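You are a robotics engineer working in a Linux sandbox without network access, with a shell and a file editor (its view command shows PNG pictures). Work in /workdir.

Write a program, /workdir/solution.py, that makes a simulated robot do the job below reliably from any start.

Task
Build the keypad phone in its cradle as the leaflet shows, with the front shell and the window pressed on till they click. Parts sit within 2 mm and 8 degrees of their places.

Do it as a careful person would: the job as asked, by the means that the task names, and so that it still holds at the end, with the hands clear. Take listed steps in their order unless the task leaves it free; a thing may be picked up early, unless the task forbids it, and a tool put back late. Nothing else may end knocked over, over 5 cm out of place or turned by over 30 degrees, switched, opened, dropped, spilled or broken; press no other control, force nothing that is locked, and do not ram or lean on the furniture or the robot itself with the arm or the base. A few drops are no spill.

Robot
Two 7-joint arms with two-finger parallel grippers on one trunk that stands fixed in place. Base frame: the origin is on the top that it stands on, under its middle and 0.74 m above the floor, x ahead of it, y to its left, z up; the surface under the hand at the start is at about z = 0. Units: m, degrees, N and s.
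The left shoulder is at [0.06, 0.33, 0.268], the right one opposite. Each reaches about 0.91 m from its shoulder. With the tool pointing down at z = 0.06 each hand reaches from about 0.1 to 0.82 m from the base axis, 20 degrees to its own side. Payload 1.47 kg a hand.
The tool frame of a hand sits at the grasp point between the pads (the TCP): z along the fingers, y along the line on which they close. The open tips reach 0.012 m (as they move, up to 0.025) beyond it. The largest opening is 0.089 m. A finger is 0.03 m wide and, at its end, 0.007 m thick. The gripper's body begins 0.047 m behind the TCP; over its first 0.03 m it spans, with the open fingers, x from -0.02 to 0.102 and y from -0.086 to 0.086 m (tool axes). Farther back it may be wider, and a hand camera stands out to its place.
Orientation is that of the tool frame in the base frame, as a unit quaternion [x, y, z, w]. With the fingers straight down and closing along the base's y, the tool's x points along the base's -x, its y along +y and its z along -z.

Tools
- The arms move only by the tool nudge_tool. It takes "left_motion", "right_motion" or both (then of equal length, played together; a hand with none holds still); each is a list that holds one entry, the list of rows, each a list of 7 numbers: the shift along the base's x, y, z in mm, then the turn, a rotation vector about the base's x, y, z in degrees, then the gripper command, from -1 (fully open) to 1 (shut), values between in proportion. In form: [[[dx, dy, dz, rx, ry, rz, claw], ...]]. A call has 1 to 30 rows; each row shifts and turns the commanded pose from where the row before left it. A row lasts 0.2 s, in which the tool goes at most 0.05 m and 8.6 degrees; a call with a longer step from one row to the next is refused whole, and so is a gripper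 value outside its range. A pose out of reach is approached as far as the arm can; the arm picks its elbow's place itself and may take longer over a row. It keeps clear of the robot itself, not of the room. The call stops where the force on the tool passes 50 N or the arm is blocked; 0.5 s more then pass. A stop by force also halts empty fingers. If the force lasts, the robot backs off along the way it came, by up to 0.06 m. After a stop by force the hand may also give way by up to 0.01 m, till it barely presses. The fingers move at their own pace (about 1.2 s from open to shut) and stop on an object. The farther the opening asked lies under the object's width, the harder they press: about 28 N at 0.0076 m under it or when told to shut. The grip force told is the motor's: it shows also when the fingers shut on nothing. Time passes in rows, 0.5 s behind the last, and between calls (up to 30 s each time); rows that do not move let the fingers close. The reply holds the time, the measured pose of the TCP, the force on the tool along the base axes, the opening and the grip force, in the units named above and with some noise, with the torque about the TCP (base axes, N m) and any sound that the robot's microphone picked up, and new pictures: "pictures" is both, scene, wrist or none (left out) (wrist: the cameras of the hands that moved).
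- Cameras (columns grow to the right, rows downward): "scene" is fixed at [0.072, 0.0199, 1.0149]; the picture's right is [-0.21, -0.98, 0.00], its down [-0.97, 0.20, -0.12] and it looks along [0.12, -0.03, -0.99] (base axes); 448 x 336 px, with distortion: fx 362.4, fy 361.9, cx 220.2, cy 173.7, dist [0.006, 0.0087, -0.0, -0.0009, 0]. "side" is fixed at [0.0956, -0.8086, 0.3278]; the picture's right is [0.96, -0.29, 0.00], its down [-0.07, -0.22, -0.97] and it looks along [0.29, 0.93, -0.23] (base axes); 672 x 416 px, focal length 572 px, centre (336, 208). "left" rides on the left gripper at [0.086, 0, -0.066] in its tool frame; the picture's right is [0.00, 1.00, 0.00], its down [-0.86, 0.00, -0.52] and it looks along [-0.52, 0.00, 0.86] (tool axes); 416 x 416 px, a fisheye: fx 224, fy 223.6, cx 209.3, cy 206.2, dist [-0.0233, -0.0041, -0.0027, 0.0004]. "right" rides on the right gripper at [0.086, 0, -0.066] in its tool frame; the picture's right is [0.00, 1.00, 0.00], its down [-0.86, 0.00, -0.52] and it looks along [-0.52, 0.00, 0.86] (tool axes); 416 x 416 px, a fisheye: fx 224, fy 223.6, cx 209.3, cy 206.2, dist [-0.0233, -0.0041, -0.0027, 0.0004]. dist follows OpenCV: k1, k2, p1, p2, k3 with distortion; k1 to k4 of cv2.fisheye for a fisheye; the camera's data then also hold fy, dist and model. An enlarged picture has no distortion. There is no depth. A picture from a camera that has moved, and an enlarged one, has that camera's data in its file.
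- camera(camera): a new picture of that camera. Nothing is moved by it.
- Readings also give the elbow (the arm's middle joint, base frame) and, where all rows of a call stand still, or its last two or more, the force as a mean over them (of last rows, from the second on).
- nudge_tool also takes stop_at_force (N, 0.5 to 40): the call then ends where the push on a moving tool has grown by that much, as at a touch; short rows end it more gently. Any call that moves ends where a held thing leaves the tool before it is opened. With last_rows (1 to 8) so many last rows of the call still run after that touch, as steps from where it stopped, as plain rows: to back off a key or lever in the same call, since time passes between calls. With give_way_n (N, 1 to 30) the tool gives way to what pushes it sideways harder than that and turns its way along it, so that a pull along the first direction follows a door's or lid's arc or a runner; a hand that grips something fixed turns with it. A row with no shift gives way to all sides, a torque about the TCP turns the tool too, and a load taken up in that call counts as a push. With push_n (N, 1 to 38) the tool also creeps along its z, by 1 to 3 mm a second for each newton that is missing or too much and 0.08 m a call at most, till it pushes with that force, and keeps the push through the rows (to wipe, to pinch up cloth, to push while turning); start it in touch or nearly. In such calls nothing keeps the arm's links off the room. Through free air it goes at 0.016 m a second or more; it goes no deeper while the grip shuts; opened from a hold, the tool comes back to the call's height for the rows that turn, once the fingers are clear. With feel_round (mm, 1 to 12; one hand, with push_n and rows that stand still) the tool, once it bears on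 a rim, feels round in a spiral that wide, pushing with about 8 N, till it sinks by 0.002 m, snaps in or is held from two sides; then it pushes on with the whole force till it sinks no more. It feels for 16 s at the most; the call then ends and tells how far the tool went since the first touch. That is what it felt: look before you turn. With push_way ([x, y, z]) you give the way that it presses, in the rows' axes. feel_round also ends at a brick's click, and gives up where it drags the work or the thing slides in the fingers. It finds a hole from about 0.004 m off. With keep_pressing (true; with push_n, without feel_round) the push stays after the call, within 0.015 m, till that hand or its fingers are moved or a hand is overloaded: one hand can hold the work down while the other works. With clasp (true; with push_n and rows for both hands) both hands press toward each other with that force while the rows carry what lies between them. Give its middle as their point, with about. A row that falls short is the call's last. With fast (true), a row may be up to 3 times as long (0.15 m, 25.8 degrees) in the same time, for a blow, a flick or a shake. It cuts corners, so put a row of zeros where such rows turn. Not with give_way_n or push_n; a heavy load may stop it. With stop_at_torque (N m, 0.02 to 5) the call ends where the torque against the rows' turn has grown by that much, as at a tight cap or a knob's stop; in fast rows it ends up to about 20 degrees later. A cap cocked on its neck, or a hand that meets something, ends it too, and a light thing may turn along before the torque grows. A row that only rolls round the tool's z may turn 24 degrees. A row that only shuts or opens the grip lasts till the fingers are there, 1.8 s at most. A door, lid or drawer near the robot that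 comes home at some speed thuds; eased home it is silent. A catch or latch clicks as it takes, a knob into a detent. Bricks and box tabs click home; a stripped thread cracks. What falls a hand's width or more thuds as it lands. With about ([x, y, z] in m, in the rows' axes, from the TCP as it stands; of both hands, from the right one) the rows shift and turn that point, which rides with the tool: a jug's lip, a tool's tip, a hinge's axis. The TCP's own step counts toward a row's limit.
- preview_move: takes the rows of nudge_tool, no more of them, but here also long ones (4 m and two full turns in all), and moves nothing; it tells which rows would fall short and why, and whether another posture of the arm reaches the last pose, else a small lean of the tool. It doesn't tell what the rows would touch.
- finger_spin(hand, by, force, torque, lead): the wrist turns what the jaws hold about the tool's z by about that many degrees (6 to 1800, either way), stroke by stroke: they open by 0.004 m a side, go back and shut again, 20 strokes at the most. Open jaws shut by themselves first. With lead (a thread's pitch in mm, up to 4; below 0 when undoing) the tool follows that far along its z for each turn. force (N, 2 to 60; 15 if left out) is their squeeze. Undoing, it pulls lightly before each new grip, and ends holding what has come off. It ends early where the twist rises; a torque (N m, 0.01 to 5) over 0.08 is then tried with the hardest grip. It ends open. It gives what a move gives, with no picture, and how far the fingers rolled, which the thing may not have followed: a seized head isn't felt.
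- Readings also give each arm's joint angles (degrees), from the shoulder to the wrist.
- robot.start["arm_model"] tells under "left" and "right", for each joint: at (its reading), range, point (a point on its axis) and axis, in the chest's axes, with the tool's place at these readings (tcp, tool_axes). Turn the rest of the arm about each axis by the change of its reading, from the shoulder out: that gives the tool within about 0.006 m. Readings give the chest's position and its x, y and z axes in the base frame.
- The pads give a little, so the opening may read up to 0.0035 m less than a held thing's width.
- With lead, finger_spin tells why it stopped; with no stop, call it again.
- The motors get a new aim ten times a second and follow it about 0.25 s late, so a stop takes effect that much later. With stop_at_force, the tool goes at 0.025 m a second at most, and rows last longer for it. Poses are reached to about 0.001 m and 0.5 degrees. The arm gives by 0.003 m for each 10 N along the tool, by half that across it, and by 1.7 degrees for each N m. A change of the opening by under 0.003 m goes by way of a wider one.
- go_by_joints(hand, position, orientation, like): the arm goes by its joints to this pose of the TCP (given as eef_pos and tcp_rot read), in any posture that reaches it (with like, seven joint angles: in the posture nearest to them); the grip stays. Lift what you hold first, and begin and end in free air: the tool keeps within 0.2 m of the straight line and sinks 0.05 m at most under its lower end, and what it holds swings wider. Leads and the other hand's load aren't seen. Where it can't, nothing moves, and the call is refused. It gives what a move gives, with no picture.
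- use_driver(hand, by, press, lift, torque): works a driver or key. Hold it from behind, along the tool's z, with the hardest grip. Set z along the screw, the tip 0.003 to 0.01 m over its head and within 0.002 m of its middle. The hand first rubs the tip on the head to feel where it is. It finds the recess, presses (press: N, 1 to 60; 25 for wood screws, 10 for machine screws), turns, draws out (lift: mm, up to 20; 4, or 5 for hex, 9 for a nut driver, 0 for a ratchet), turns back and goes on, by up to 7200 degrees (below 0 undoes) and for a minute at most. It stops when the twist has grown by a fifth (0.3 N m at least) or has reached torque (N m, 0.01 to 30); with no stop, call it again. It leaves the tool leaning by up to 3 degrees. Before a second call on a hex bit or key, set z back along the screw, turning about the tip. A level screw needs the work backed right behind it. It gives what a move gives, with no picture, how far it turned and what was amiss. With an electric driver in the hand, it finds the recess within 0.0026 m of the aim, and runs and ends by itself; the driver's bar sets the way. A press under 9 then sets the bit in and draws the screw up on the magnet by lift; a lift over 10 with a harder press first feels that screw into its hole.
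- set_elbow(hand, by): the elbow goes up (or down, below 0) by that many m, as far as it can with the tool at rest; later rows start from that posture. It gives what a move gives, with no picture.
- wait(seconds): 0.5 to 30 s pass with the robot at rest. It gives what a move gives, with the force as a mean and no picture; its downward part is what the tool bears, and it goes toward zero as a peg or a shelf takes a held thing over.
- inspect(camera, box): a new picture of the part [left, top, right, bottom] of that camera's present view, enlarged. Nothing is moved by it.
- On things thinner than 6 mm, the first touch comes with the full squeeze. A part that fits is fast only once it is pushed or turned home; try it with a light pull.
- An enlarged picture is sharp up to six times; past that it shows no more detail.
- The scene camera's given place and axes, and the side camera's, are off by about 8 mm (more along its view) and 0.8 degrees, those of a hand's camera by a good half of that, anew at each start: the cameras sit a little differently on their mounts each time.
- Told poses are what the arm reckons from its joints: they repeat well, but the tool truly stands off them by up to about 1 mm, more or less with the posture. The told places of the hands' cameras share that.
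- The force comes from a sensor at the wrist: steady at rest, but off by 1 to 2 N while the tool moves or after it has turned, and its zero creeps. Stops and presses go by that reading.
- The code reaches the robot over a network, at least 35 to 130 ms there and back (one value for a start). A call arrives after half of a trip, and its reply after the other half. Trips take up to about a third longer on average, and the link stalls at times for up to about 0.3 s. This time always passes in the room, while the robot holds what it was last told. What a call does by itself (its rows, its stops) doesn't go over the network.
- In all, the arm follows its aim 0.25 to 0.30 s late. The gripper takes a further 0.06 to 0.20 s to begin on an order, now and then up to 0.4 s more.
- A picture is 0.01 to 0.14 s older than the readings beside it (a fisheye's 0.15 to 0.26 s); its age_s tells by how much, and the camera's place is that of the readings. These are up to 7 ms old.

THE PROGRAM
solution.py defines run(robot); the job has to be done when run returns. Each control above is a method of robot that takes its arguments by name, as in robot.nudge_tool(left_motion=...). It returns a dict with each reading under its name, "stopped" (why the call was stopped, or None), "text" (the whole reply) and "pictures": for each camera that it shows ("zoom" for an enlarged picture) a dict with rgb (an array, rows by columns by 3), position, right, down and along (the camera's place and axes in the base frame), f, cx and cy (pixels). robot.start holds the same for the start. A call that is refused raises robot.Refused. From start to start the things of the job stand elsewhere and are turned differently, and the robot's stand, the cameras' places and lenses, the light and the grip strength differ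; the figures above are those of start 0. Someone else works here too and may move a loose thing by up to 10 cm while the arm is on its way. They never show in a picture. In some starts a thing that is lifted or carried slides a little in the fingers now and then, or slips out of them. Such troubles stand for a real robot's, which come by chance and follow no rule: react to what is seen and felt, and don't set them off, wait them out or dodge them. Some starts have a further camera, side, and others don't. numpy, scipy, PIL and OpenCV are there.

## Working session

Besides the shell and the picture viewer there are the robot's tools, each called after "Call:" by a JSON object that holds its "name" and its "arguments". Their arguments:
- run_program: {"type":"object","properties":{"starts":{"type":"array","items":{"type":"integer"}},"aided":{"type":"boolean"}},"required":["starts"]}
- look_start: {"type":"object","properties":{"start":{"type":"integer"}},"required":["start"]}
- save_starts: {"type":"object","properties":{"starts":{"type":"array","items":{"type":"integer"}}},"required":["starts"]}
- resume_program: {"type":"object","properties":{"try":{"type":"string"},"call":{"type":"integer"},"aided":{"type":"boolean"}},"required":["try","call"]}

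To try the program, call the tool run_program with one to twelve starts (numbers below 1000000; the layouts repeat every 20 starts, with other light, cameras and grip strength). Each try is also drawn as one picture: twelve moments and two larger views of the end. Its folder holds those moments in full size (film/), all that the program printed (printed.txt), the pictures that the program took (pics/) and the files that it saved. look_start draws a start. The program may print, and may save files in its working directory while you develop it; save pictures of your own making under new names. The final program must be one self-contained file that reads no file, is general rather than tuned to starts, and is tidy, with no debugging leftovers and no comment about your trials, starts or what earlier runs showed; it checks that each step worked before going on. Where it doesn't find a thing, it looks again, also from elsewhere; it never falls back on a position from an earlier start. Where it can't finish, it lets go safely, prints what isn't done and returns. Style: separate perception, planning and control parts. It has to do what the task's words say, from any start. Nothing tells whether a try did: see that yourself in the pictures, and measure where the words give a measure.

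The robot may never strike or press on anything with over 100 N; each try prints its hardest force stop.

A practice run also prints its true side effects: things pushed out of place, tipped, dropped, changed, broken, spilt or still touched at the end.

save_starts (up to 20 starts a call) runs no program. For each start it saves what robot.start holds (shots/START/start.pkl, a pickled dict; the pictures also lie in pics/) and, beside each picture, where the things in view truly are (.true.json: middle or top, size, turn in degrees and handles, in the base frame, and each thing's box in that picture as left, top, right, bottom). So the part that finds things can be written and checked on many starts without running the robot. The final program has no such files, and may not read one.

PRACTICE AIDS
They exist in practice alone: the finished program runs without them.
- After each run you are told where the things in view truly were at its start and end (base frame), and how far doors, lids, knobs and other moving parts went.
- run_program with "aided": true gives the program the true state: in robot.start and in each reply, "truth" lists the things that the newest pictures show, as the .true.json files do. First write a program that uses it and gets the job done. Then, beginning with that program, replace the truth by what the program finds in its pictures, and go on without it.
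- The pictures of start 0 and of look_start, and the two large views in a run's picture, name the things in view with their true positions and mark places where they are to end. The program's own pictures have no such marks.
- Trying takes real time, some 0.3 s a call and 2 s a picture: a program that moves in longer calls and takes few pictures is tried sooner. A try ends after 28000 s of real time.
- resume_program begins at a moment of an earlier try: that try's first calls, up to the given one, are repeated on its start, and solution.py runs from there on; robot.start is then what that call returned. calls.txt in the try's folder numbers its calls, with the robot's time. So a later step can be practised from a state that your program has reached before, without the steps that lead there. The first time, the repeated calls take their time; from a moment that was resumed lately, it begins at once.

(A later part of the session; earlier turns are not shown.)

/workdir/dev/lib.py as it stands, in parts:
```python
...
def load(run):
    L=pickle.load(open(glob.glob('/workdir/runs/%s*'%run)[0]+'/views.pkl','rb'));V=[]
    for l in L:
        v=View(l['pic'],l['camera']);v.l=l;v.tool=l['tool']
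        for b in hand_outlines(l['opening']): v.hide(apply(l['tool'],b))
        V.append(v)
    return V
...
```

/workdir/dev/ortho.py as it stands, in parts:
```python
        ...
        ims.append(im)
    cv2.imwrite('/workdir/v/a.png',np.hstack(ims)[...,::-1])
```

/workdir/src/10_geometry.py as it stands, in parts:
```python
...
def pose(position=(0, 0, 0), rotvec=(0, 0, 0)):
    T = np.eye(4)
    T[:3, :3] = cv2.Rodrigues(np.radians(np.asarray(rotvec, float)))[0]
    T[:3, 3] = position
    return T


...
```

```bash
cd /workdir && grep -v "^settled" runs/013_start38/printed.txt | sed -n '/=====/,/display window/p' | tr -s ' ' | sed 's/ *\[view \([0-9]*\) t=[0-9]*\]/v\1/' | awk '/^v[0-9]+$/{printf "%s ",$0;next}1' | cut -c1-230
```

```text
===== camera module 135.40051102638245
===== vibration motor 135.40052008628845
===== loudspeaker 135.40052723884583
v36 v37 measured loudspeaker left 0.92 0.92 [221.1 95.94 0.78] 63.1 0.8
plan left 0.9000000000000035 14.0 0.10000000000000364 [ 0. 0. 22.29] 0.0 True
pick False [ 0.55 -1.25 1.93 -0. -0. 0.08] 10.0 2.3 [-1.0, 0.0, 4.9]
 [ stopped in row 3 (left hand): the held thing left the tool; the commanded pose is now the measured one [] ['truth'] ]
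the loudspeaker did not stay in the fingers
v38 v39 measured loudspeaker left 0.93 0.96 [221.63 97.65 0.55] 63.3 0.4
plan left 0.9000000000000035 14.0 0.10000000000000364 [ 0. 0. 22.29] 0.0 True
pick False [ 0.18 -0.77 -0.24 0.03 0.11 0.13] 14.0 11.4 [0.5, 0.1, -0.4]
v40 in hand [-0.06 0.12 0.01 0.02 0.38 0.28] 0.9869281045751634 [-1.25 0.12 1.3 0.04 -0.6 0.28]
down (0, 0) True [ 0.25 -0.28 -0.03 -0.17 -0.08 0.17] 0.10000000000000364 [-0.1, 0.3, 0.7]
v41 v42 measured loudspeaker left 0.96 0.49 [292.96 -5.24 14.51] -89.6 8.8
===== antenna block 204.875883102417
===== battery 204.87589764595032
v43 v44 measured battery left 0.83 1.0 [377.1 -15.79 0.79] -116.1 0.5
plan left 0.8999999999999999 34.0 0.10000000000000009 [ 0. 0. 21.86] 0.0 True
 [ stopped in row 3 (left hand): the held thing left the tool; the commanded pose is now the measured one [] ['truth'] ]
pick False [ 1. -0.32 2.48 0.23 0.28 -0.19] 29.1 0.4 [-0.5, -0.1, 1.2]
the battery did not stay in the fingers
v45 v46 measured battery left 0.73 0.96 [376.55 -15.6 0.74] -116.3 0.1
plan left 0.8999999999999999 34.0 0.10000000000000009 [-0. 0. 21.86] 0.0 True
pick False [ 0.14 -0.39 0.3 -0.04 -0.16 -0.13] 34.0 10.8 [0.1, -0.1, 0.0]
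v47 in hand [-0.3 0.28 -0.02 -0.04 -1.41 0.08] 0.7673267326732673 [ 0.36 0.55 -0.86 -0.86 -1.15 -0.58]
down (0, 0) True [ 0.4 -0.01 0.67 0.16 0.27 -0.12] 0.10000000000000009 [0.4, -0.5, 0.5]
v48 v49 measured battery left 0.71 0.87 [293.05 34.27 14.17] -90.2 0.3
result [ 0.44 0.15 0.23 0. 0. -0.2 ] 0.0
===== main board 277.12562227249146
v50 v51 measured main board left 0.45 0.93 [278.26 239.71 12.31] -100.3 0.2
plan left 0.0 42.0 0 [ 0. 0. 20.21] 0.0 True
pick False [ 0.04 -0.39 0.22 0.09 0.07 0.04] 42.0 10.6 [0.3, -0.1, 1.3]
v52 in hand [ 0.47 0.12 0. 0.13 0.07 -0.47] 0.7672583826429981 [ 0.45 0.12 0.03 0.27 0.06 -0.47]
down (0, 0) True [ 0.01 -0.02 -0.12 -0.08 -0.21 -0.15] 0 [-0.2, 0.2, 0.9]
v53 v54 measured main board left 0.51 0.53 [292.99 20.04 20.15] -90.2 0.2
result [-0.31 0.09 0.25 0. 0. -0.16] 0.0
===== earpiece 323.27211570739746
===== display 323.27212858200073
v55 v56 measured display left 0.91 0.8 [ 190.09 -175.13 12.37] -88.5 0.8
plan left 0.8999999999999999 35.0 0.10000000000000009 [-0. 0. 21.83] 0.0 True
pick False [-0.53 -0.04 0.13 -0.08 -0.08 -0.06] 34.8 9.8 [-0.2, 0.1, 0.2]
v57 in hand [-0.29 0.11 -0.01 0.03 -0.39 0.09] 0.8930041152263375 [-0.13 0.11 -0.21 0.09 -0.33 0.1 ]
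down (0, 0) False [-0.24 -0.36 -0.43 -0.22 0.03 -0.2 ] 0.10000000000000009 [-0.1, -0.4, 2.1]
v58 v59 measured display left 0.58 0.47 [286.4 -2.19 21.03] -90.1 0.3
===== key mat 375.54916858673096
v60 v61 measured key mat left 0.66 0.65 [ 192.63 -259.95 12.34] -89.1 1.9
plan left 0.5333333333333332 33.0 0 [-0.49 -0. 21.02] 7.999999999999972 True
pick False [ 0.13 -0.22 0.35 -0.03 0.03 -0.08] 34.8 14.0 [0.1, 0.3, 0.5]
v62 in hand [-1.78 -0.34 0.24 -0.2 -0.68 0.9 ] 0.7920792079207921 [-1.55 -0.47 -0.02 -1.4 -0.63 -0.05]
down (0, 0) True [ 0.45 -0.3 0.07 0.05 -0.28 0.27] 0 [-0.2, 0.3, -0.2]
v63 v64 measured key mat left 0.48 0.7 [293.24 45.59 21.64] -89.3 1.8
result [-0.56 0.4 0.39 0. 0. 0.72] 0.0
===== front shell 437.79378509521484
v65 v66 measured front shell right 0.56 0.72 [ 316.28 -216.83 5.77] -88.5 0.3
plan right 0.0 47.0 0 [ 0. -0. 17.86] 0.0 True
pick False [ 0.13 0.18 -0.23 -0. 0.16 0.28] 47.199999999999996 11.3 [-0.2, 0.1, 0.0]
v67 in hand [ 0.14 -0.06 0.01 0.03 0.09 -0.07] 0.75 [-0.09 -0.06 0.28 0.03 -0.02 -0.06]
 [ stopped in row 14 (right hand): the force on the tool changed by as much as was asked; the commanded pose now lies on the row's line, as far along as the tool got ['heard: snap'] ['heard', 'truth'] ]
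down (0, 0) True [-0.31 0.02 0.98 -0.23 -0.29 -0.1 ] 0 [0.3, -0.3, 0.1]
v68 v69 measured front shell right 0.22 0.76 [292.18 19.72 16.93] -90.1 0.2
before press [-0.02 -0.36 0.53 0. 0. -0.15]
press 0 3 [ 0.16 0.2 1.15 0.08 0.08 -0.04] [-0.3, 0.2, 1.0]
press 0 10 [ 0.56 0.4 1.05 0.08 0.08 -0.04] [-0.6, -0.7, 1.8]
press 0 20 [-0.04 0.3 0.95 -0.41 -0.24 -0.04] [-0.7, -1.4, 3.8]
press 0 30 [ 0.96 0.3 0.85 0.08 0.24 -0.04] [-0.3, -1.1, 4.7]
press -35 3 [ 0.29 0. 0.25 0.08 0.24 -0.04] [-0.4, -0.1, 0.8]
press -35 10 [ 0.59 -0.1 0.05 -0. 0.16 -0.21] [-0.4, -0.9, 1.8]
press -35 20 [ 0.39 0.2 -0.05 -0.24 -0.08 0.36] [-0.2, -0.8, 3.6]
press -35 30 [ 1.49 0.5 -1.35 -0. 0.16 -0.21] [-3.9, -10.0, 26.9]
 [ stopped in row 4 (right hand): the held thing left the tool; the commanded pose is now the measured one [] ['truth'] ]
press 35 3 [ 0.13 -0.2 1.05 0.16 0. -0.21] [-0.3, -0.2, 0.5]
press 35 10 [ 0.63 0.1 0.95 0.16 0. -0.21] [-0.2, -0.4, 2.2]
press 35 20 [0.73 0.2 0.75 0.16 0. 0.28] [0.4, -0.1, 3.1]
press 35 30 [ 1.13 0.8 0.85 -0.16 -0. -0.13] [0.3, -0.6, 4.1]
v70 v71 measured front shell right 0.22 0.77 [292.17 19.81 16.95] -90.2 0.1
result [-0.12 -0.38 0.62 0. 0. -0.22] 0.0
===== display window 550.2148501873016
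```

View /workdir/runs/013_start38/film.png

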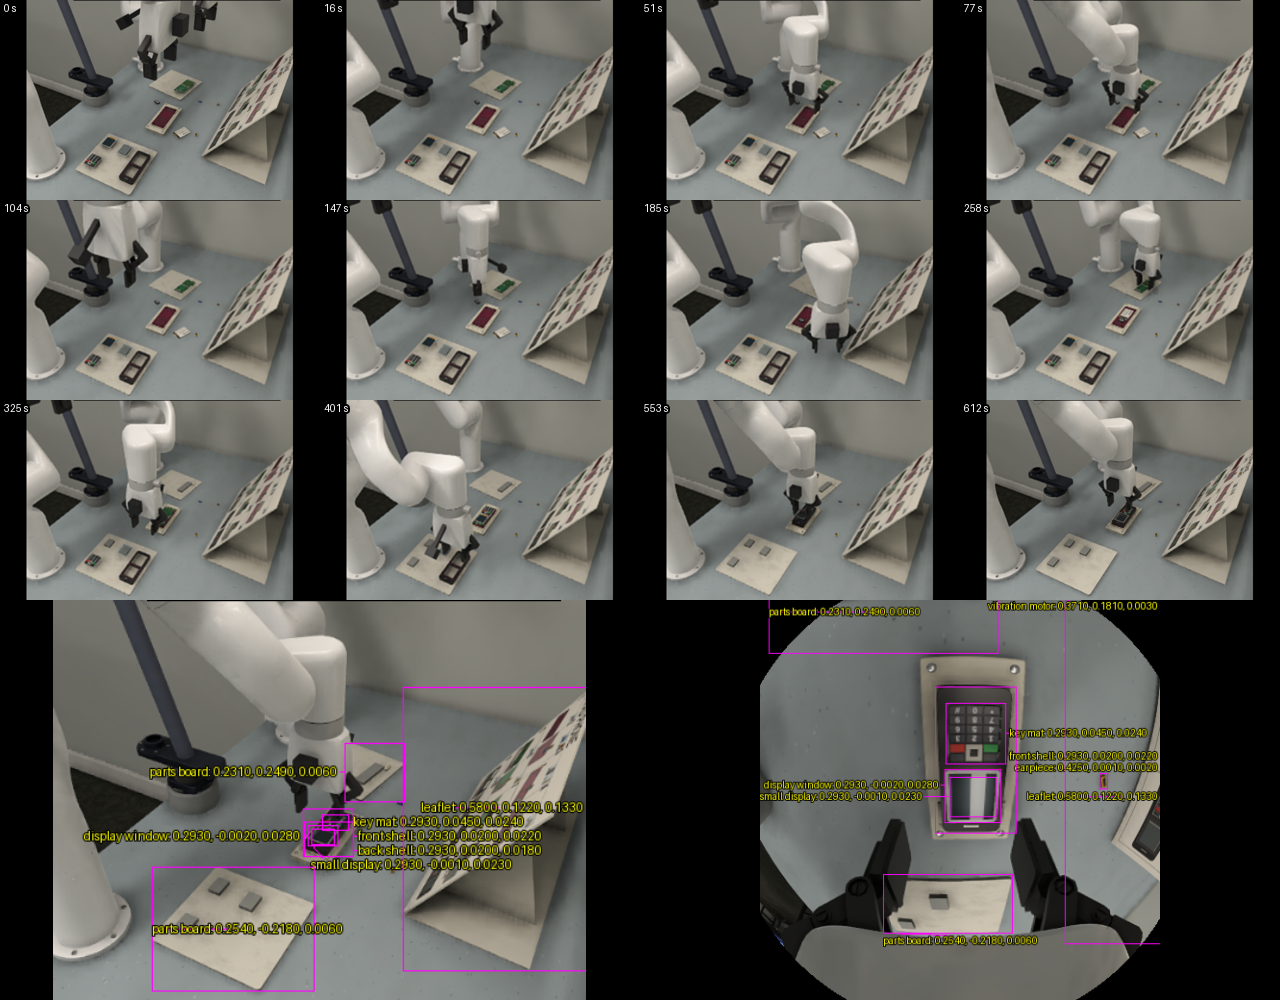

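```bash
cd /workdir && cat > dev/p.sh <<'E'
#!/bin/bash
grep -v "^settled" /workdir/runs/$1*/printed.txt | sed -n "/${2:-=====}/,/${3:-ZZZZ}/p" | tr -s ' ' | sed 's/ *\[view \([0-9]*\) t=[0-9]*\]/v\1/; s/; the commanded pose[a-z ,'"'"']*//' | awk '/^v[0-9]+$/{printf "%s ",$0;next}1' | cut -c1-200
E
chmod +x dev/p.sh; dev/p.sh 013_start22 ===== "== key mat"
```

```text
===== camera module 128.32992029190063
v35 v36 measured camera module left 0.88 1.0 [311.32 230.88 1.09] 40.0 0.4
plan left 2.6777777777777736 9.0 0.09999999999999654 [-12. 0. 22.2] 0.0 True
pick False [ 0.79 -0.6 1.01 0.19 -0.18 -0.02] 0.0 18.3 [-1.5, 0.0, 4.7]
 [ stopped in row 3 (left hand): the held thing left the tool[] ['truth'] ]
the camera module did not stay in the fingers
v37 v38 measured camera module left 0.92 1.0 [310.41 230.8 0.81] 39.6 0.5
plan left 2.6777777777777807 9.0 0.10000000000000364 [-12. 0. 22.2] 0.0 True
pick False [-0. 0.04 1.49 0.19 -0.18 -0.05] 0.0 5.7 [-0.4, -0.4, 3.8]
 [ stopped in row 3 (left hand): the held thing left the tool[] ['truth'] ]
the camera module did not stay in the fingers
v39 v40 measured camera module left 0.91 1.0 [310.47 231.05 0.82] 39.2 0.1
plan left 2.6777777777777736 9.0 0.09999999999999654 [-12. 0. 22.2] 0.0 True
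pick False [-0.26 0.03 -0.32 0. -0. -0.16] 8.7 16.2 [-0.1, -0.1, 0.1]
 [swing the left arm was stopped: stopped (left hand): the held thing left the tool[ 40.7 -7.3 2.2 156.5 0.3 30.7 106.6] -> [ 45.09 -5.62 0. 154.89 0. 30.72 134.83] [300.66 88.22 63. ] ]
the left arm was stopped: stopped (left hand): the held thing left the tool
FAIL camera module no hand can take the camera module where it lies
===== vibration motor 202.13051295280457
v41 v42 measured vibration motor left 0.9 0.82 [348.96 9.66 0.44] 46.2 1.9
plan left 4.3000000000000025 6.4 3.500000000000002 [-0. -0. 22.16] 0.0 True
pick False [-0.31 0.31 0.29 -0.06 -0.15 -0.03] 6.5 22.8 [-0.2, -0.2, 0.5]
 [swing the left arm was stopped: stopped (left hand): the held thing left the tool[ 48.7 -2.4 -0.5 150.9 0.1 31.6 86.3] -> [ 48.32 -5.83 0. 155.08 0.1 30.84 138.1 ] [285.64 76.07 63. ] ]
the left arm was stopped: stopped (left hand): the held thing left the tool
FAIL vibration motor no hand can take the vibration motor where it lies
===== loudspeaker 236.22811555862427
v43 v44 measured loudspeaker left 0.95 0.6 [415.61 212.72 0.84] 119.3 2.6
plan left 1.4493827160493788 22.0 0.09999999999999654 [-2. -0. 22.22] 0.0 True
pick False [-0.1 -1.13 0.34 0.16 0.04 -0.14] 22.0 13.2 [-0.1, -0.2, 0.2]
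 [ stopped in row 5 (left hand): the held thing left the tool[] ['truth'] ]
the loudspeaker did not stay in the fingers
v45 v46 measured loudspeaker left 0.77 0.88 [426.2 219.2 0.82] 122.4 0.7
plan left 3.4 14.0 2.6 [ 0. 0. 22.29] 0.0 True
pick False [ 0.21 -0.14 -0.2 -0.14 0.08 -0.01] 13.899999999999999 14.5 [0.3, 0.1, 0.2]
 [swing the left arm was stopped: stopped (left hand): the held thing left the tool[ 43.9 -7.4 1.1 156.8 0.8 30.7 -135.6] -> [ 45. -7.57 0. 156.97 0.31 30.63 -135.38] [293.16 96.1 63. ] ]
the left arm was stopped: stopped (left hand): the held thing left the tool
FAIL loudspeaker no hand can take the loudspeaker where it lies
===== antenna block 288.8245816230774
v47 v48 measured antenna block left 0.84 0.98 [211.77 87.44 0.91] 8.0 0.4
plan left 0.8999999999999964 7.0 0.09999999999999654 [-0. 0. 22.17] 0.0 True
pick False [ 0.4 -0.52 1.32 -0.01 0.16 0.05] 0.0 18.7 [-1.0, 1.7, 6.2]
 [ stopped in row 3 (left hand): the held thing left the tool[] ['truth'] ]
the antenna block did not stay in the fingers
v49 v50 measured antenna block left 0.79 0.98 [212.43 87.25 0.87] 7.5 1.4
plan left 0.8999999999999964 7.0 0.09999999999999654 [ 0. -0. 22.17] 0.0 True
pick False [ 0.15 -0.55 1.36 0.16 0.01 0.34] 0.0 17.9 [-0.9, 1.4, 6.2]
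 [ stopped in row 3 (left hand): the held thing left the tool[] ['truth'] ]
the antenna block did not stay in the fingers
v51 v52 measured antenna block left 0.79 1.0 [212.04 87.43 1.05] 7.8 1.5
plan left 0.8999999999999964 7.0 0.09999999999999654 [-0. 0. 22.17] 0.0 True
pick False [ 0.43 -0.24 1.39 0.01 -0.16 0.23] 0.0 18.2 [-1.4, 1.3, 6.2]
 [ stopped in row 3 (left hand): the held thing left the tool[] ['truth'] ]
the antenna block did not stay in the fingers
v53 v54 measured antenna block left 0.79 1.0 [212.34 87.42 0.85] 7.6 1.0
plan left 0.8999999999999964 7.0 0.09999999999999654 [ 0. -0. 22.17] 0.0 True
pick False [-0.32 0.2 -0.11 0.16 0.01 -0.02] 6.8 20.8 [0.0, 0.1, 0.1]
 [swing the left arm was stopped: stopped (left hand): the held thing left the tool[ 57.5 -16.4 -0.8 165.4 -0.4 31.1 -29.7] -> [ 34.48 -17.09 0. 166.12 -0.16 30.82 -145.51] [293.52 169.57 63. ] ]
the left arm was stopped: stopped (left hand): the held thing left the tool
===== battery 382.4444842338562
v55 v56 measured battery right 0.81 0.97 [218.68 152.16 0.82] 94.9 0.6
plan right 0.8999999999999999 34.0 0.10000000000000009 [ 0. -0. 21.86] 0.0 True
pick False [ 0.54 -0.3 0.05 -0.16 -0.01 -0.07] 34.1 14.0 [0.1, 0.2, 0.1]
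v57 in hand [ 0.21 0.1 -0. 0.02 0.2 0.3 ] 0.6831683168316832 [ 0.32 -0.2 -0.07 0.87 0.38 0.92]
down (0, 0) True [ 0.09 -0.08 5.51 0.21 0.23 0.23] 0.10000000000000009 [0.1, 0.0, 1.3]
down (0.9, 0) True [ 0.09 -0.78 5.41 -0.2 -0.02 0.23] 0.10000000000000009 [0.0, -0.2, 1.9]
down (-0.9, 0) True [-0.01 1.32 5.51 0.05 -0.42 -0.34] 0.10000000000000009 [0.1, -0.2, 1.5]
down (0, 0.8) True [-1.11 0.02 5.61 0.13 0.31 0.15] 0.10000000000000009 [-0.2, -0.3, 1.9]
down (0, -0.8) True [-0.31 -0.18 5.61 -0.28 -0.26 -0.33] 0.10000000000000009 [-0.1, -0.1, 1.7]
down (0, 0) True [-0.01 0.02 5.41 0.13 -0.02 0.15] 0.10000000000000009 [0.0, 0.0, 2.0]
v58 v59 measured battery right 0.78 0.6 [293.04 136.28 19.51] -89.8 7.3
result [-0.85 -0.16 5.33 0.72 -7.26 0.22] 7.299283388632396
===== main board 458.6162214279175
v60 v61 measured main board left 0.39 0.85 [292.11 370.32 12.89] -77.8 0.3
plan left 0.0 42.0 0 [-0. 0. 20.21] 0.0 True
pick False [-0. 0.26 0.02 0.14 0.18 -0.17] 41.8 13.1 [0.0, -0.2, 0.3]
 [swing the left arm was stopped: stopped (left hand): the held thing left the tool[ 36.7 -12.6 -0.7 161.4 -1.5 31.8 128.4] -> [ 41.88 -10.59 0. 160. 0.15 30.82 131.38] [293.27 120.32 63. ] ]
the left arm was stopped: stopped (left hand): the held thing left the tool
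FAIL main board no hand can take the main board where it lies
===== earpiece 482.62398648262024
v62 v63 measured earpiece left 0.85 0.8 [232.78 39.78 0.54] 59.5 2.1
plan left 0.8999999999999964 6.0 0.09999999999999654 [ 0. -0. 22.15] 0.0 True
pick False [ 0.23 -0.58 -0.41 0.14 0.08 -0.06] 5.8999999999999995 22.9 [0.0, -0.1, -0.1]
v64 in hand [-0.17 -0.09 0. 0.01 0.37 0.83] 0.9830508474576272 [-1.14 -0.12 1.05 0.59 0.81 0.77]
down (0, 0) False [ 0.41 -0.3 -1.53 -0.03 -0.11 -0.08] 0.09999999999999654 [0.1, -0.1, -0.2]
v65 v66 measured earpiece left 0.71 0.83 [293.83 70.78 15.98] 90.0 2.1
result [ 0.53 0.68 -4.84 0. 0. 179.87] 0.0
===== display 538.0578362941742
v67 v68 measured display left 0.5 0.69 [ 222.55 -116.28 12.77] -65.4 0.5
plan left 0.8999999999999999 35.0 0.10000000000000009 [-0. -0. 21.83] 0.0 True
pick False [-0.21 0.48 -0.07 -0.06 -0.1 -0.14] 30.099999999999998 0.4 [0.3, 0.1, 0.0]
the display did not stay in the fingers
v69 v70 measured display left 0.5 0.69 [ 226.4 -114.38 12.43] -68.8 0.4
plan left 0.8999999999999999 35.0 0.10000000000000009 [ 0. 0. 21.83] 0.0 True
pick False [-0.21 -0.02 -0.05 0.09 -0.06 0.2 ] 34.7 13.6 [0.0, -0.1, 0.3]
v71 in hand [-0.26 -0.07 -0.01 -0.36 -0.42 0.02] 0.8636363636363636 [ 0.11 -0.06 -0.38 -0.7 -0.21 -0.13]
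down (0, 0) True [ 0.02 -0.23 1.16 0.03 -0.19 0.38] 0.10000000000000009 [-0.2, 0.1, 0.8]
down (0.9, 0) True [-0.08 -1.23 0.66 0.03 -0.19 -0.1 ] 0.10000000000000009 [0.1, -0.3, 1.2]
v72 v73 measured display left 0.63 0.83 [292.72 95.17 20.48] -90.4 13.9
result [ 3.35 -0.42 -0.39 -0.25 13.87 -0.33] 13.867660161686318
===== key mat 617.8384578227997
===== front shell 688.0092823505402
v79 v80 measured front shell right 0.51 0.56 [ 355.39 -103.79 4.7 ] -65.4 3.8
plan right 7.0 47.0 0.0 [ 0. -0.33 16.58] 3.7613043062218026 False
pick False [ 0.03 0.08 -0.07 -0.13 0.22 0.21] 46.800000000000004 14.2 [-0.1, -0.2, 0.1]
v81 v82 measured front shell right 0.38 0.29 [150.14 140.81 -6.03] -65.8 9.9
v83 refound 0.5139294 [153.49 147.49 0. ]
v84 v85 measured front shell right 0.4 0.27 [153.2 142.78 -5.08] 116.2 8.2
v86 refound 0.52230346 [153.49 147.49 0. ]
v87 v88 measured front shell right 0.4 0.26 [153.37 142.74 -5.63] 116.2 8.1
v89 refound 0.51204497 [151.32 147.49 0. ]
===== display window 773.4581153392792
v90 v91 measured display window right 0.81 0.69 [282.71 -93.35 13.04] 114.6 0.3
plan right 1.4 38.0 0.6000000000000001 [-0. 0. 21.54] 0.0 True
pick False [-0.41 0.15 -0.14 0.03 0.25 -0.21] 38.4 13.9 [0.0, 0.0, 0.3]
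 [swing the right arm was stopped: stopped (right hand): the held thing left the tool[ 55.3 7.1 0.4 137.4 -0.2 35.7 27.8] -> [ 61.5 17.03 0. 124.04 -0.4 38.94 -28.42] [293.09 98.06 68.17] ]
the right arm was stopped: stopped (right hand): the held thing left the tool
v92 v93 measured display window right 0.38 0.19 [310.49 26.32 8.71] -0.1 4.9
v94 refound 0.6842831 [286.07 92.24 13.01]
FAIL display window no hand can take the display window where it lies
```

```bash
cd /workdir && dev/p.sh 013_start40 ===== "== front"; dev/p.sh 013_start25 ===== "== front"
```

```text
===== camera module 134.81020498275757
v36 v37 measured camera module left 0.85 1.0 [416.56 49.98 0.76] 25.7 1.0
plan left 2.6777777777777807 9.0 0.10000000000000364 [-12. -0. 22.2] 0.0 True
pick False [-0.25 0.04 -0.26 -0.09 -0.14 0.07] 8.7 20.0 [-0.1, 0.2, 0.4]
v38 in hand [-0.36 0.04 -0. 0.01 -0.18 0.06] 1.0 [ 1.36 0.07 -1.53 0.25 -0.05 0.31]
down (0, 0) True [ 0.47 0.13 -0.16 -0.01 -0.04 0.11] 0.10000000000000364 [-0.1, 0.0, 0.4]
v39 v40 measured camera module left 0.9 0.95 [301.34 -23.74 14.56] -0.1 0.7
result [-0.43 0.7 0.58 0. 0. 89.97] 0.0
===== vibration motor 185.7766580581665
v41 v42 measured vibration motor left 0.91 0.99 [365.56 181.31 0.5 ] 127.0 0.6
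plan left 4.299999999999999 6.4 3.4999999999999987 [ 0. -0. 22.16] 0.0 True
pick False [ 0.31 -0.28 0.13 -0.05 -0.1 0. ] 6.5 27.1 [-0.1, -0.3, 0.0]
v43 in hand [-0.22 0.08 0. 0.02 0.18 0.45] 0.7884615384615384 [ 0.45 -0.11 -0.59 2.38 1.48 0.56]
down (0, 0) True [ 0.27 0.04 3.13 0.12 -0.1 -0.21] 3.4999999999999987 [0.4, 0.5, -0.2]
v44 v45 measured vibration motor left 0.93 0.81 [284.81 -24.35 15.02] 89.9 10.1
result [-0.27 0.82 1.04 10.08 0.11 -0.02] 10.085168572651469
===== loudspeaker 238.0448398590088
v46 v47 measured loudspeaker left 0.94 0.73 [439. 12.16 0.77] -41.3 1.5
plan left 1.4493827160493788 22.0 0.09999999999999654 [ 2. -0. 22.22] 0.0 True
pick False [-0.37 -0.24 -0.17 0.11 -0.04 0.2 ] 22.0 11.6 [0.2, 0.5, 0.5]
v48 in hand [-0.3 0.06 0.01 -0.04 0.45 0.2 ] 0.8342857142857143 [-0.52 0.06 0.24 -0.18 0.57 0.03]
down (0, 0) True [ 0.05 -0.13 0.45 -0.01 -0.18 -0.15] 0.09999999999999654 [0.0, 0.1, 0.2]
v49 v50 measured loudspeaker left 0.92 0.56 [293.43 -4.07 14.31] 89.4 0.3
result [ -0.05 0.25 0.33 0. 0. 179.66] 0.0
===== antenna block 283.1984133720398
v51 v52 measured antenna block right 0.89 0.87 [172.23 204.47 5.64] 4.2 1.8
plan right 0.9000000000000035 7.0 0.10000000000000364 [ 0. 0. 22.17] 0.0 True
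pick False [ 1.03 0.81 1.8 -0. 0. -0.06] 0.0 4.3 [0.3, 0.3, 2.7]
 [ stopped in row 3 (right hand): the held thing left the tool[] ['truth'] ]
the antenna block did not stay in the fingers
v53 v54 measured antenna block right 0.89 0.98 [172.93 204.58 5.93] 4.0 1.5
plan right 0.8999999999999964 7.0 0.09999999999999654 [ 0. 0. 22.17] 0.0 True
pick False [0.04 0.59 1.4 0.16 0.01 0.11] 0.0 5.5 [-0.2, 0.0, 2.7]
 [ stopped in row 3 (right hand): the held thing left the tool[] ['truth'] ]
the antenna block did not stay in the fingers
v55 v56 measured antenna block right 0.88 0.98 [172.72 204.78 5.54] 3.9 1.2
plan right 0.8999999999999964 7.0 0.09999999999999654 [ 0. 0. 22.17] 0.0 True
pick False [-0.22 0.62 1.7 0.32 0.01 0.12] 0.0 22.3 [-0.3, -0.9, 3.3]
 [ stopped in row 3 (right hand): the held thing left the tool[] ['truth'] ]
the antenna block did not stay in the fingers
v57 v58 measured antenna block right 0.86 0.94 [172.98 205.04 5.6 ] 3.3 0.1
plan right 0.8999999999999964 7.0 0.09999999999999654 [ 0. 0. 22.17] 0.0 True
pick False [-0.09 0.76 1.83 0.08 0.08 -0.23] 0.0 7.1 [-0.5, 0.6, 2.6]
 [ stopped in row 3 (right hand): the held thing left the tool[] ['truth'] ]
the antenna block did not stay in the fingers
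===== battery 406.2590901851654
v59 v60 measured battery left 0.83 0.91 [296.17 309.21 3.69] -142.0 7.4
plan left 8.100024896049185 34.0 0.0 [ 0. 0.26 21.61] 7.3795734402924325 False
pick False [ 1.29 -0.35 1.34 -0.18 -0.18 -0.31] 29.5 0.9 [0.3, -0.4, 2.2]
the battery did not stay in the fingers
v61 v62 measured battery left 0.82 0.69 [294.76 311.69 4.11] -142.1 6.3
plan left 7.239492852281253 34.0 0.0 [-0. -0.23 21.18] 6.306821942547458 False
pick False [ 0.33 -0.06 0.24 -0. -0. -0.15] 29.5 0.6 [0.7, 0.0, 1.9]
 [ stopped in row 3 (left hand): the held thing left the tool[] ['truth'] ]
the battery did not stay in the fingers
v63 v64 measured battery left 0.78 0.83 [292.57 313.1 3.88] -142.7 6.5
plan left 7.7021768846823955 34.0 0.0 [-0. 0.22 21.41] 6.4539365640558515 False
pick False [ 0.49 0.21 0.24 0.04 -0.11 0.13] 29.5 1.3 [0.7, -0.2, 1.6]
the battery did not stay in the fingers
v65 v66 measured battery left 0.83 0.94 [290.56 315.11 3.41] -143.1 5.8
plan left 8.720220794247254 34.0 0.0 [-0. -0.21 21.88] 5.843045882648369 False
pick False [ 0.64 0.05 0.24 -0.15 0.07 -0.26] 29.1 0.2 [1.0, -0.4, 2.2]
the battery did not stay in the fingers
===== main board 508.8200492858887
v67 v68 measured main board left 0.32 0.88 [292.56 209.95 12.37] -87.0 0.4
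plan left 0.0 42.0 0 [ 0. 0. 20.21] 0.0 True
pick False [ 0.45 0.17 -0.15 -0.17 0.16 0.07] 41.8 10.7 [0.0, 0.0, 0.0]
v69 in hand [-0.12 0. -0.01 0.08 -0.26 0.08] 0.7788844621513944 [ 0.05 0.01 -0.22 0.16 -0.28 0.08]
down (0, 0) True [ 0.48 -0.48 -0.04 -0.18 -0. -0.07] 0 [0.1, 0.2, 1.0]
v70 v71 measured main board left 0.49 0.56 [293.51 19.61 20.26] -90.1 0.6
result [0.31 0.32 0.15 0. 0. 0.02] 0.0
===== earpiece 553.5920436382294
v72 v73 measured earpiece left 0.8 0.77 [405.48 -30.79 0.25] -146.2 3.7
plan left 0.9000000000000035 6.0 0.10000000000000364 [ 0. 0. 22.15] 0.0 True
pick False [ 0.11 0.16 -0.07 0. 0. 0.05] 5.8999999999999995 27.5 [0.2, -0.3, 0.4]
v74 in hand [-0.61 0.04 0. -0. 0.27 0.5 ] 1.0 [-1.53 0.01 1. 0.06 0.28 0.57]
down (0, 0) True [-0.31 0.24 0.84 0. 0.04 -0.01] 0.10000000000000364 [0.4, 0.5, 0.9]
down (0.9, 0) True [-0.81 -0.16 0.84 0. 0.04 -0.01] 0.10000000000000364 [-0.6, 0.0, 1.1]
down (-0.9, 0) False [ 0.99 0.24 -0.46 0. 0.04 -0.01] 0.10000000000000364 [-0.2, 0.2, 1.7]
v75 v76 measured earpiece left 0.88 0.94 [293.68 -28.96 21.47] 89.9 3.6
result [ 0.01 0.61 0.55 0. 0. 179.99] 0.0
===== display 623.6142513751984
v77 v78 measured display left 0.89 0.72 [ 233.24 -173.87 12.03] -105.4 0.6
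plan left 0.8999999999999928 35.0 0.09999999999999298 [ 0. 0. 21.83] 0.0 True
pick False [ 0.3 0.38 -0.15 -0.09 -0.07 0.15] 34.7 11.8 [0.0, 0.2, 0.0]
v79 in hand [-0.76 -0.02 -0.02 0.11 -0.49 -0. ] 0.8215767634854771 [-0.23 -0. -0.57 0.22 -0.21 0.04]
down (0, 0) True [-0.4 -0.45 1.05 -0.09 0.04 -0.06] 0.09999999999999298 [0.2, -0.2, 0.8]
down (0.9, 0) True [ 0.1 1.05 0.95 -0.01 -0.04 0.34] 0.09999999999999298 [0.4, 0.4, 1.0]
down (-0.9, 0) True [ 0.1 -1.05 0.05 -0.01 -0.04 -0.23] 0.09999999999999298 [-0.1, 0.0, 0.9]
v80 v81 measured display left 0.64 0.47 [288.08 -2.27 20.76] -89.9 0.5
===== key mat 684.0190575122833
v82 v83 measured key mat left 0.63 0.77 [ 210.35 -255.81 12.23] -105.4 2.1
plan left 0.0 33.0 0 [-0. 0.13 20.4 ] 2.134482553379769 True
pick False [-0.18 -0.06 0.08 0.02 0.16 0.32] 33.2 10.9 [0.5, 0.1, 0.3]
v84 in hand [ 0.27 0.39 0.02 -0.3 0.55 1.94] 0.7624309392265194 [ 0.03 0.29 0.29 -2. 0.47 0.52]
down (0, 0) True [-0.06 -0.31 1.94 0.05 -0.12 0.09] 0 [-0.2, 0.4, 0.9]
down (0.9, 0) True [ 0.34 0.29 1.34 0.13 -0.2 0.09] 0 [-0.1, -0.3, 0.3]
down (-0.9, 0) True [ 0.14 -0.71 1.54 0.13 -0.2 0.09] 0 [-0.1, 0.0, 0.0]
down (0, 0.8) True [ 0.84 -0.11 0.74 0.05 0.37 -0.4 ] 0 [0.3, 0.2, 1.1]
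down (0, -0.8) True [-0.76 -0.21 2.04 -0.27 -0.12 0.09] 0 [-0.5, 0.0, 0.4]
down (0, 0) True [-0.36 -0.11 1.34 -0.36 0.28 0.08] 0 [0.2, 0.1, 0.7]
v85 v86 measured key mat left 0.4 0.32 [299.85 59.44 3.78] -89.0 9.5
===== front shell 760.9637100696564
===== display window 810.1159157752991
v99 v100 measured display window right 0.58 0.97 [ 293.06 -195.62 12.62] 74.6 0.5
plan right 1.4 38.0 0.6000000000000001 [-0. 0. 21.54] 0.0 True
pick False [ 0.04 0.01 -0.26 -0.05 0.25 -0.09] 38.1 11.1 [-0.2, 0.0, 0.4]
v101 in hand [-0.3 0.2 -0.01 0.18 -0.41 0.17] 0.6944444444444444 [-1.55 0.44 1.39 0.45 -1.42 0.27]
down (0, 0) False [ 0.1 0.61 -1.65 -0.04 -0.15 0.07] 0.6000000000000001 [0.0, 0.0, 0.7]
v102 v103 measured display window right 0.64 0.56 [288.5 -1.43 25.48] 90.0 0.2
before press [ -0.74 -4.56 -1.01 -0. -0. -179.94]
press 0 3 [ 0.55 0.67 -1.56 -0. -0.16 0.22] [0.3, 0.1, 1.2]
press 0 10 [ 0.75 0.67 -1.76 0.24 0.08 -0.34] [0.0, 0.0, 2.6]
press 0 20 [ 1.45 1.87 -3.46 0.32 -0.32 0.14] [-0.8, -1.0, 17.7]
press 0 30 [ 1.45 2.37 -3.56 0.32 -0.49 0.14] [-0.7, -1.0, 18.0]
v104 v105 measured display window right 0.68 0.48 [287.4 -2.89 25.24] 90.0 0.1
===== camera module 133.15470719337463
v36 v37 measured camera module right 0.9 0.75 [193.67 270.61 4.91] 11.0 1.3
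plan right 3.085420537448096 9.0 0.5175193028801943 [-9.64 0. 22.23] 7.999999999999972 True
pick False [-0.21 -0.09 0.19 0.16 0.08 -0.2 ] 9.4 13.0 [-0.1, -0.1, -0.3]
v38 in hand [-1.03 -0.22 -0.15 -0.27 -0.22 1.86] 1.0 [-1.14 -0.11 -0.24 -1.5 -2.28 1.41]
down (0, 0) True [ 0.29 0.17 0.05 -0.15 -0. 0.23] 0.5175193028801943 [0.1, -0.3, 0.4]
v39 v40 measured camera module right 0.92 0.75 [300.05 -23.79 16.28] -0.9 3.5
result [-0.37 0.58 2.58 0. 0. -0.77] 0.0
===== vibration motor 192.08779096603394
v41 v42 measured vibration motor right 0.93 0.81 [142.01 50.1 0.26] 167.9 1.8
plan right 4.299999999999999 6.4 3.4999999999999987 [ 0. 0. 22.16] 0.0 True
pick False [ 0.14 0.24 0.22 0.01 0.11 -0.02] 6.2 11.5 [0.1, -0.1, -0.2]
v43 in hand [-0.48 -0.15 0. 0.01 0.17 0.04] 0.9038461538461539 [ 0.38 -0.27 -0.76 1.53 1.56 0.1 ]
down (0, 0) True [0.33 0.34 3.14 0.2 0.11 0.06] 3.4999999999999987 [-0.1, -0.2, -0.3]
v44 v45 measured vibration motor right 0.92 0.58 [283.96 -23.85 14.58] 89.7 15.1
result [ -0.53 -1.16 0.9 2.97 23.39 178.21] 15.072315871373787
===== loudspeaker 239.1582808494568
v46 v47 measured loudspeaker left 0.92 0.69 [297.6 182.82 4.75] 25.7 19.1
plan left 7.0 14.0 0.0 [-0. 0.07 21.49] 19.095453258388574 False
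pick False [ 0.25 0.38 0.03 0.04 -0.16 0.01] 14.0 10.1 [-0.1, 0.1, -0.2]
v48 v49 measured loudspeaker left 0.94 0.74 [213.7 21.77 0.45] 25.5 0.6
plan left 1.4493827160493788 22.0 0.09999999999999654 [-2. 0. 22.22] 0.0 True
pick False [-0.06 0.11 0.12 0.14 -0.09 0.15] 21.8 11.3 [0.2, 0.2, 0.4]
v50 in hand [-0.32 0.13 -0. 0.03 -0.46 0.1 ] 0.9712643678160919 [-0.53 0.1 0.19 0.24 -0.88 0.3 ]
down (0, 0) False [ 0.65 -0.63 -0.14 -0.4 0.03 -0.1 ] 0.09999999999999654 [-0.3, 0.5, 2.3]
v51 v52 measured loudspeaker left 0.94 0.51 [294. -4.42 15.11] 89.9 0.2
result [ 0.23 0.25 0.94 0. 0. 179.51] 0.0
===== antenna block 327.39883255958557
v53 v54 measured antenna block right 0.7 0.97 [251.03 237.25 5.45] 2.7 1.4
plan right 0.8999999999999999 7.0 0.10000000000000009 [ 0. -0. 22.17] 0.0 True
pick False [ 0.35 -0.36 -0.41 0.32 0.17 0.27] 6.6 24.9 [-0.3, 0.3, 0.1]
v55 in hand [ 1.06 -0.55 0.01 0.01 -0.2 -4.63] 0.32967032967032966 [ 35.03 -1.34 -33.62 -1.52 18.75 -0.28]
down (0, 0) True [ 0.4 0.6 1.57 0.07 -0.06 0.09] 0.10000000000000009 [0.2, -0.2, 0.6]
down (0.9, 0) True [ 0.7 -0.1 2.07 0.07 -0.06 0.09] 0.10000000000000009 [0.1, 0.4, 0.2]
down (-0.9, 0) True [-1.4 -0.1 2.17 0.07 -0.06 0.21] 0.10000000000000009 [0.1, -0.1, 0.8]
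down (0, 0.8) True [ 0.5 -0.6 1.97 -0.14 0.41 0.09] 0.10000000000000009 [0.0, -0.2, 0.8]
down (0, -0.8) True [ 0.7 0.5 1.77 0.07 -0.06 -0.02] 0.10000000000000009 [-0.4, -0.4, 0.5]
down (0, 0) True [ 0.5 0.7 1.77 -0.14 0.41 0.09] 0.10000000000000009 [0.2, 0.0, 0.6]
v56 v57 measured antenna block right 0.61 0.95 [292.08 68.95 14.27] 88.1 0.1
result [ 0.15 -0.7 0.58 0. 0. 178.2 ] 0.0
===== battery 408.02072978019714
v58 v59 measured battery right 0.77 0.99 [378.31 -18.52 0.57] -160.3 0.5
plan right 0.9000000000000035 34.0 0.10000000000000364 [ 0. 0. 21.86] 0.0 True
pick False [ 0.38 -0.1 0.01 -0.11 -0.02 -0.04] 33.9 10.2 [0.2, -0.1, 0.3]
v60 in hand [-0.02 -0.16 0. -0.23 -0.13 0.2 ] 0.8805970149253731 [-0.18 -0.16 0.17 -0.36 -0.26 0.16]
down (0, 0) True [ 0. 0.61 0.55 -0.41 0.15 0.1 ] 0.10000000000000364 [0.0, 0.0, 0.2]
v61 v62 measured battery right 0.69 0.97 [293.06 34.76 13.98] -90.1 0.2
result [-0.16 0.33 0.31 0. 0. -0.05] 0.0
===== main board 449.0498023033142
v63 v64 measured main board left 0.37 0.54 [316.05 287.11 12.66] -64.1 0.5
plan left 0.0 42.0 0 [ 0. 0. 20.21] 0.0 True
pick False [ 0.32 0.09 -0.11 0.06 0.1 -0.2 ] 42.1 11.0 [-0.1, -0.1, 0.4]
v65 in hand [ 0.03 -0.01 -0.01 0.12 -0.08 0.18] 0.7797619047619048 [ 0.14 0. -0.15 0.28 -0.03 0.19]
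down (0, 0) True [ 0.18 -0.14 0.12 -0.18 0.22 -0.08] 0 [-0.1, -0.2, 0.9]
v66 v67 measured main board left 0.52 0.52 [293.99 19.65 20.86] -89.7 0.5
result [0.18 0.36 0.62 0. 0. 0.01] 0.0
===== earpiece 490.5097508430481
v68 v69 measured earpiece left 0.89 0.81 [153.64 20.41 0.87] 112.7 1.4
plan left 0.9000000000000035 6.0 0.10000000000000364 [ 0. 0. 22.15] 0.0 True
pick False [-0.01 -0.56 -0.34 0.22 0.05 0.09] 5.8999999999999995 27.2 [0.2, 0.1, 0.0]
v70 in hand [-0.35 0.07 0. -0.01 0.36 0.29] 1.0 [-1.8 0.04 1.57 -0.39 0.31 0.31]
down (0, 0) True [ 0.13 -0.44 -0.19 -0.11 -0.03 -0.07] 0.10000000000000364 [0.1, -0.1, 0.4]
v71 v72 measured earpiece left 0.89 0.48 [293.74 -28.88 21.56] 92.9 4.8
===== display 544.6491007804871
v73 v74 measured display left 0.89 0.59 [ 259.82 -225.13 12.39] -58.0 0.5
plan left 0.8999999999999999 35.0 0.10000000000000009 [ 0. -0. 21.83] 0.0 True
pick False [-0.03 -0.51 0.14 0. -0. 0. ] 34.7 9.8 [0.0, 0.0, 0.2]
v75 in hand [-0.78 0.06 -0.02 -0.12 -0.48 -0.09] 0.7827868852459017 [-0.21 0.1 -0.61 -0.32 -0.15 -0.1 ]
down (0, 0) True [-0.03 -0.53 -0.23 -0.23 -0.52 -0.01] 0.10000000000000009 [-0.1, -0.1, 0.0]
v76 v77 measured display left 0.65 0.41 [287.45 -2.21 21.09] -89.6 0.3
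===== key mat 606.7003240585327
v78 v79 measured key mat right 0.52 0.85 [ 303.19 -296.71 11.33] -58.3 1.0
plan right 0.0 33.0 0 [ 0. -0. 20.99] 0.0 True
pick False [ 0.13 -0.19 0.18 0.16 0.04 0.21] 32.800000000000004 11.4 [-0.1, -0.2, 0.1]
v80 in hand [-0.85 -0.12 -0. -0.15 0.1 0.16] 0.8055555555555556 [-0.42 -0.15 -0.41 -0.69 0.52 -0.3 ]
down (0, 0) True [ 0.29 0.43 0.66 0.03 -0.02 0.04] 0 [-0.1, -0.1, 0.9]
v81 v82 measured key mat right 0.38 0.32 [301.45 57.56 1.99] 90.0 1.3
===== front shell 656.1471457481384
===== display window 701.2878694534302
v95 v96 measured display window right 0.55 0.98 [ 315.66 -195.1 12.36] 121.8 0.4
plan right 1.3999999999999964 38.0 0.5999999999999965 [ 0. 0. 21.54] 0.0 True
pick False [-0.35 0.39 0.44 0.1 -0.06 -0.16] 37.400000000000006 10.1 [0.2, 0.2, 1.0]
 [swing the right arm was stopped: stopped (right hand): the held thing left the tool[ 26.5 -14.6 3.2 163.7 1.6 30.9 -80.8] -> [ 54.57 3.66 0. 142.69 -0. 33.64 144.81] [292.66 -2.98 68.06] ]
the right arm was stopped: stopped (right hand): the held thing left the tool
v97 v98 measured display window right 0.75 0.71 [ 315.83 -182.33 12.21] 134.3 0.2
plan right 1.4000000000000035 38.0 0.6000000000000036 [ 0. -0. 21.54] 0.0 True
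pick True [ 0.07 0.14 3.07 -0.06 0.15 -0.1 ] 33.099999999999994 0.0 [0.2, 0.0, -0.1]
the display window did not stay in the fingers
v99 v100 measured display window right 0.63 1.0 [ 316.14 -182.52 12.52] 134.4 0.3
plan right 1.4000000000000035 38.0 0.6000000000000036 [ 0. -0. 21.54] 0.0 True
pick True [-0.13 0.02 2.66 0.04 0.11 -0.2 ] 33.099999999999994 0.1 [-0.1, 0.1, -0.4]
the display window did not stay in the fingers
v101 v102 measured display window right 0.62 1.0 [ 315.99 -182.75 12.58] 134.4 0.3
plan right 1.3999999999999964 38.0 0.5999999999999965 [-0. 0. 21.54] 0.0 True
pick True [ 0.31 0.25 2.49 0.04 0.11 -0.19] 33.099999999999994 0.0 [0.0, 0.2, 0.0]
the display window did not stay in the fingers
```

```bash
cd /workdir && cat > dev/views.py <<'E'
import sys,pickle,cv2,numpy as np,glob
# views.py run ids... [run ids...] (a-b ranges) ; out v/a.png
ims=[]
for a in sys.argv[1:]:
    if '_' in a: L=pickle.load(open(glob.glob('/workdir/runs/%s*'%a.replace('_','_start',1).replace('startstart','start'))[0]+'/views.pkl','rb'));continue
    if '-' in a: x,y=a.split('-');ids=range(int(x),min(int(y)+1,len(L)))
    else: ids=[int(a)]
    ims+=[(i,L[i]['pic']['rgb']) for i in ids]
n=len(ims);cols=min(n,4 if n<=12 else 6);S=416 if n<=3 else 330 if n<=12 else 260
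m=np.zeros((-(-n//cols)*S,cols*S,3),np.uint8)
for k,(i,im) in enumerate(ims):
    im=cv2.resize(im[...,::-1],(S,S),interpolation=cv2.INTER_AREA);cv2.putText(im,str(i),(3,14),0,.5,(0,255,255))
    m[k//cols*S:k//cols*S+S,k%cols*S:k%cols*S+S]=im
cv2.imwrite('/workdir/v/a.png',m)
E
python3 dev/views.py 013_40 44 45 84 85 013_25 44 45 55 39 013_40 87 88 013_25 83 84
```

```text
(no output)
```

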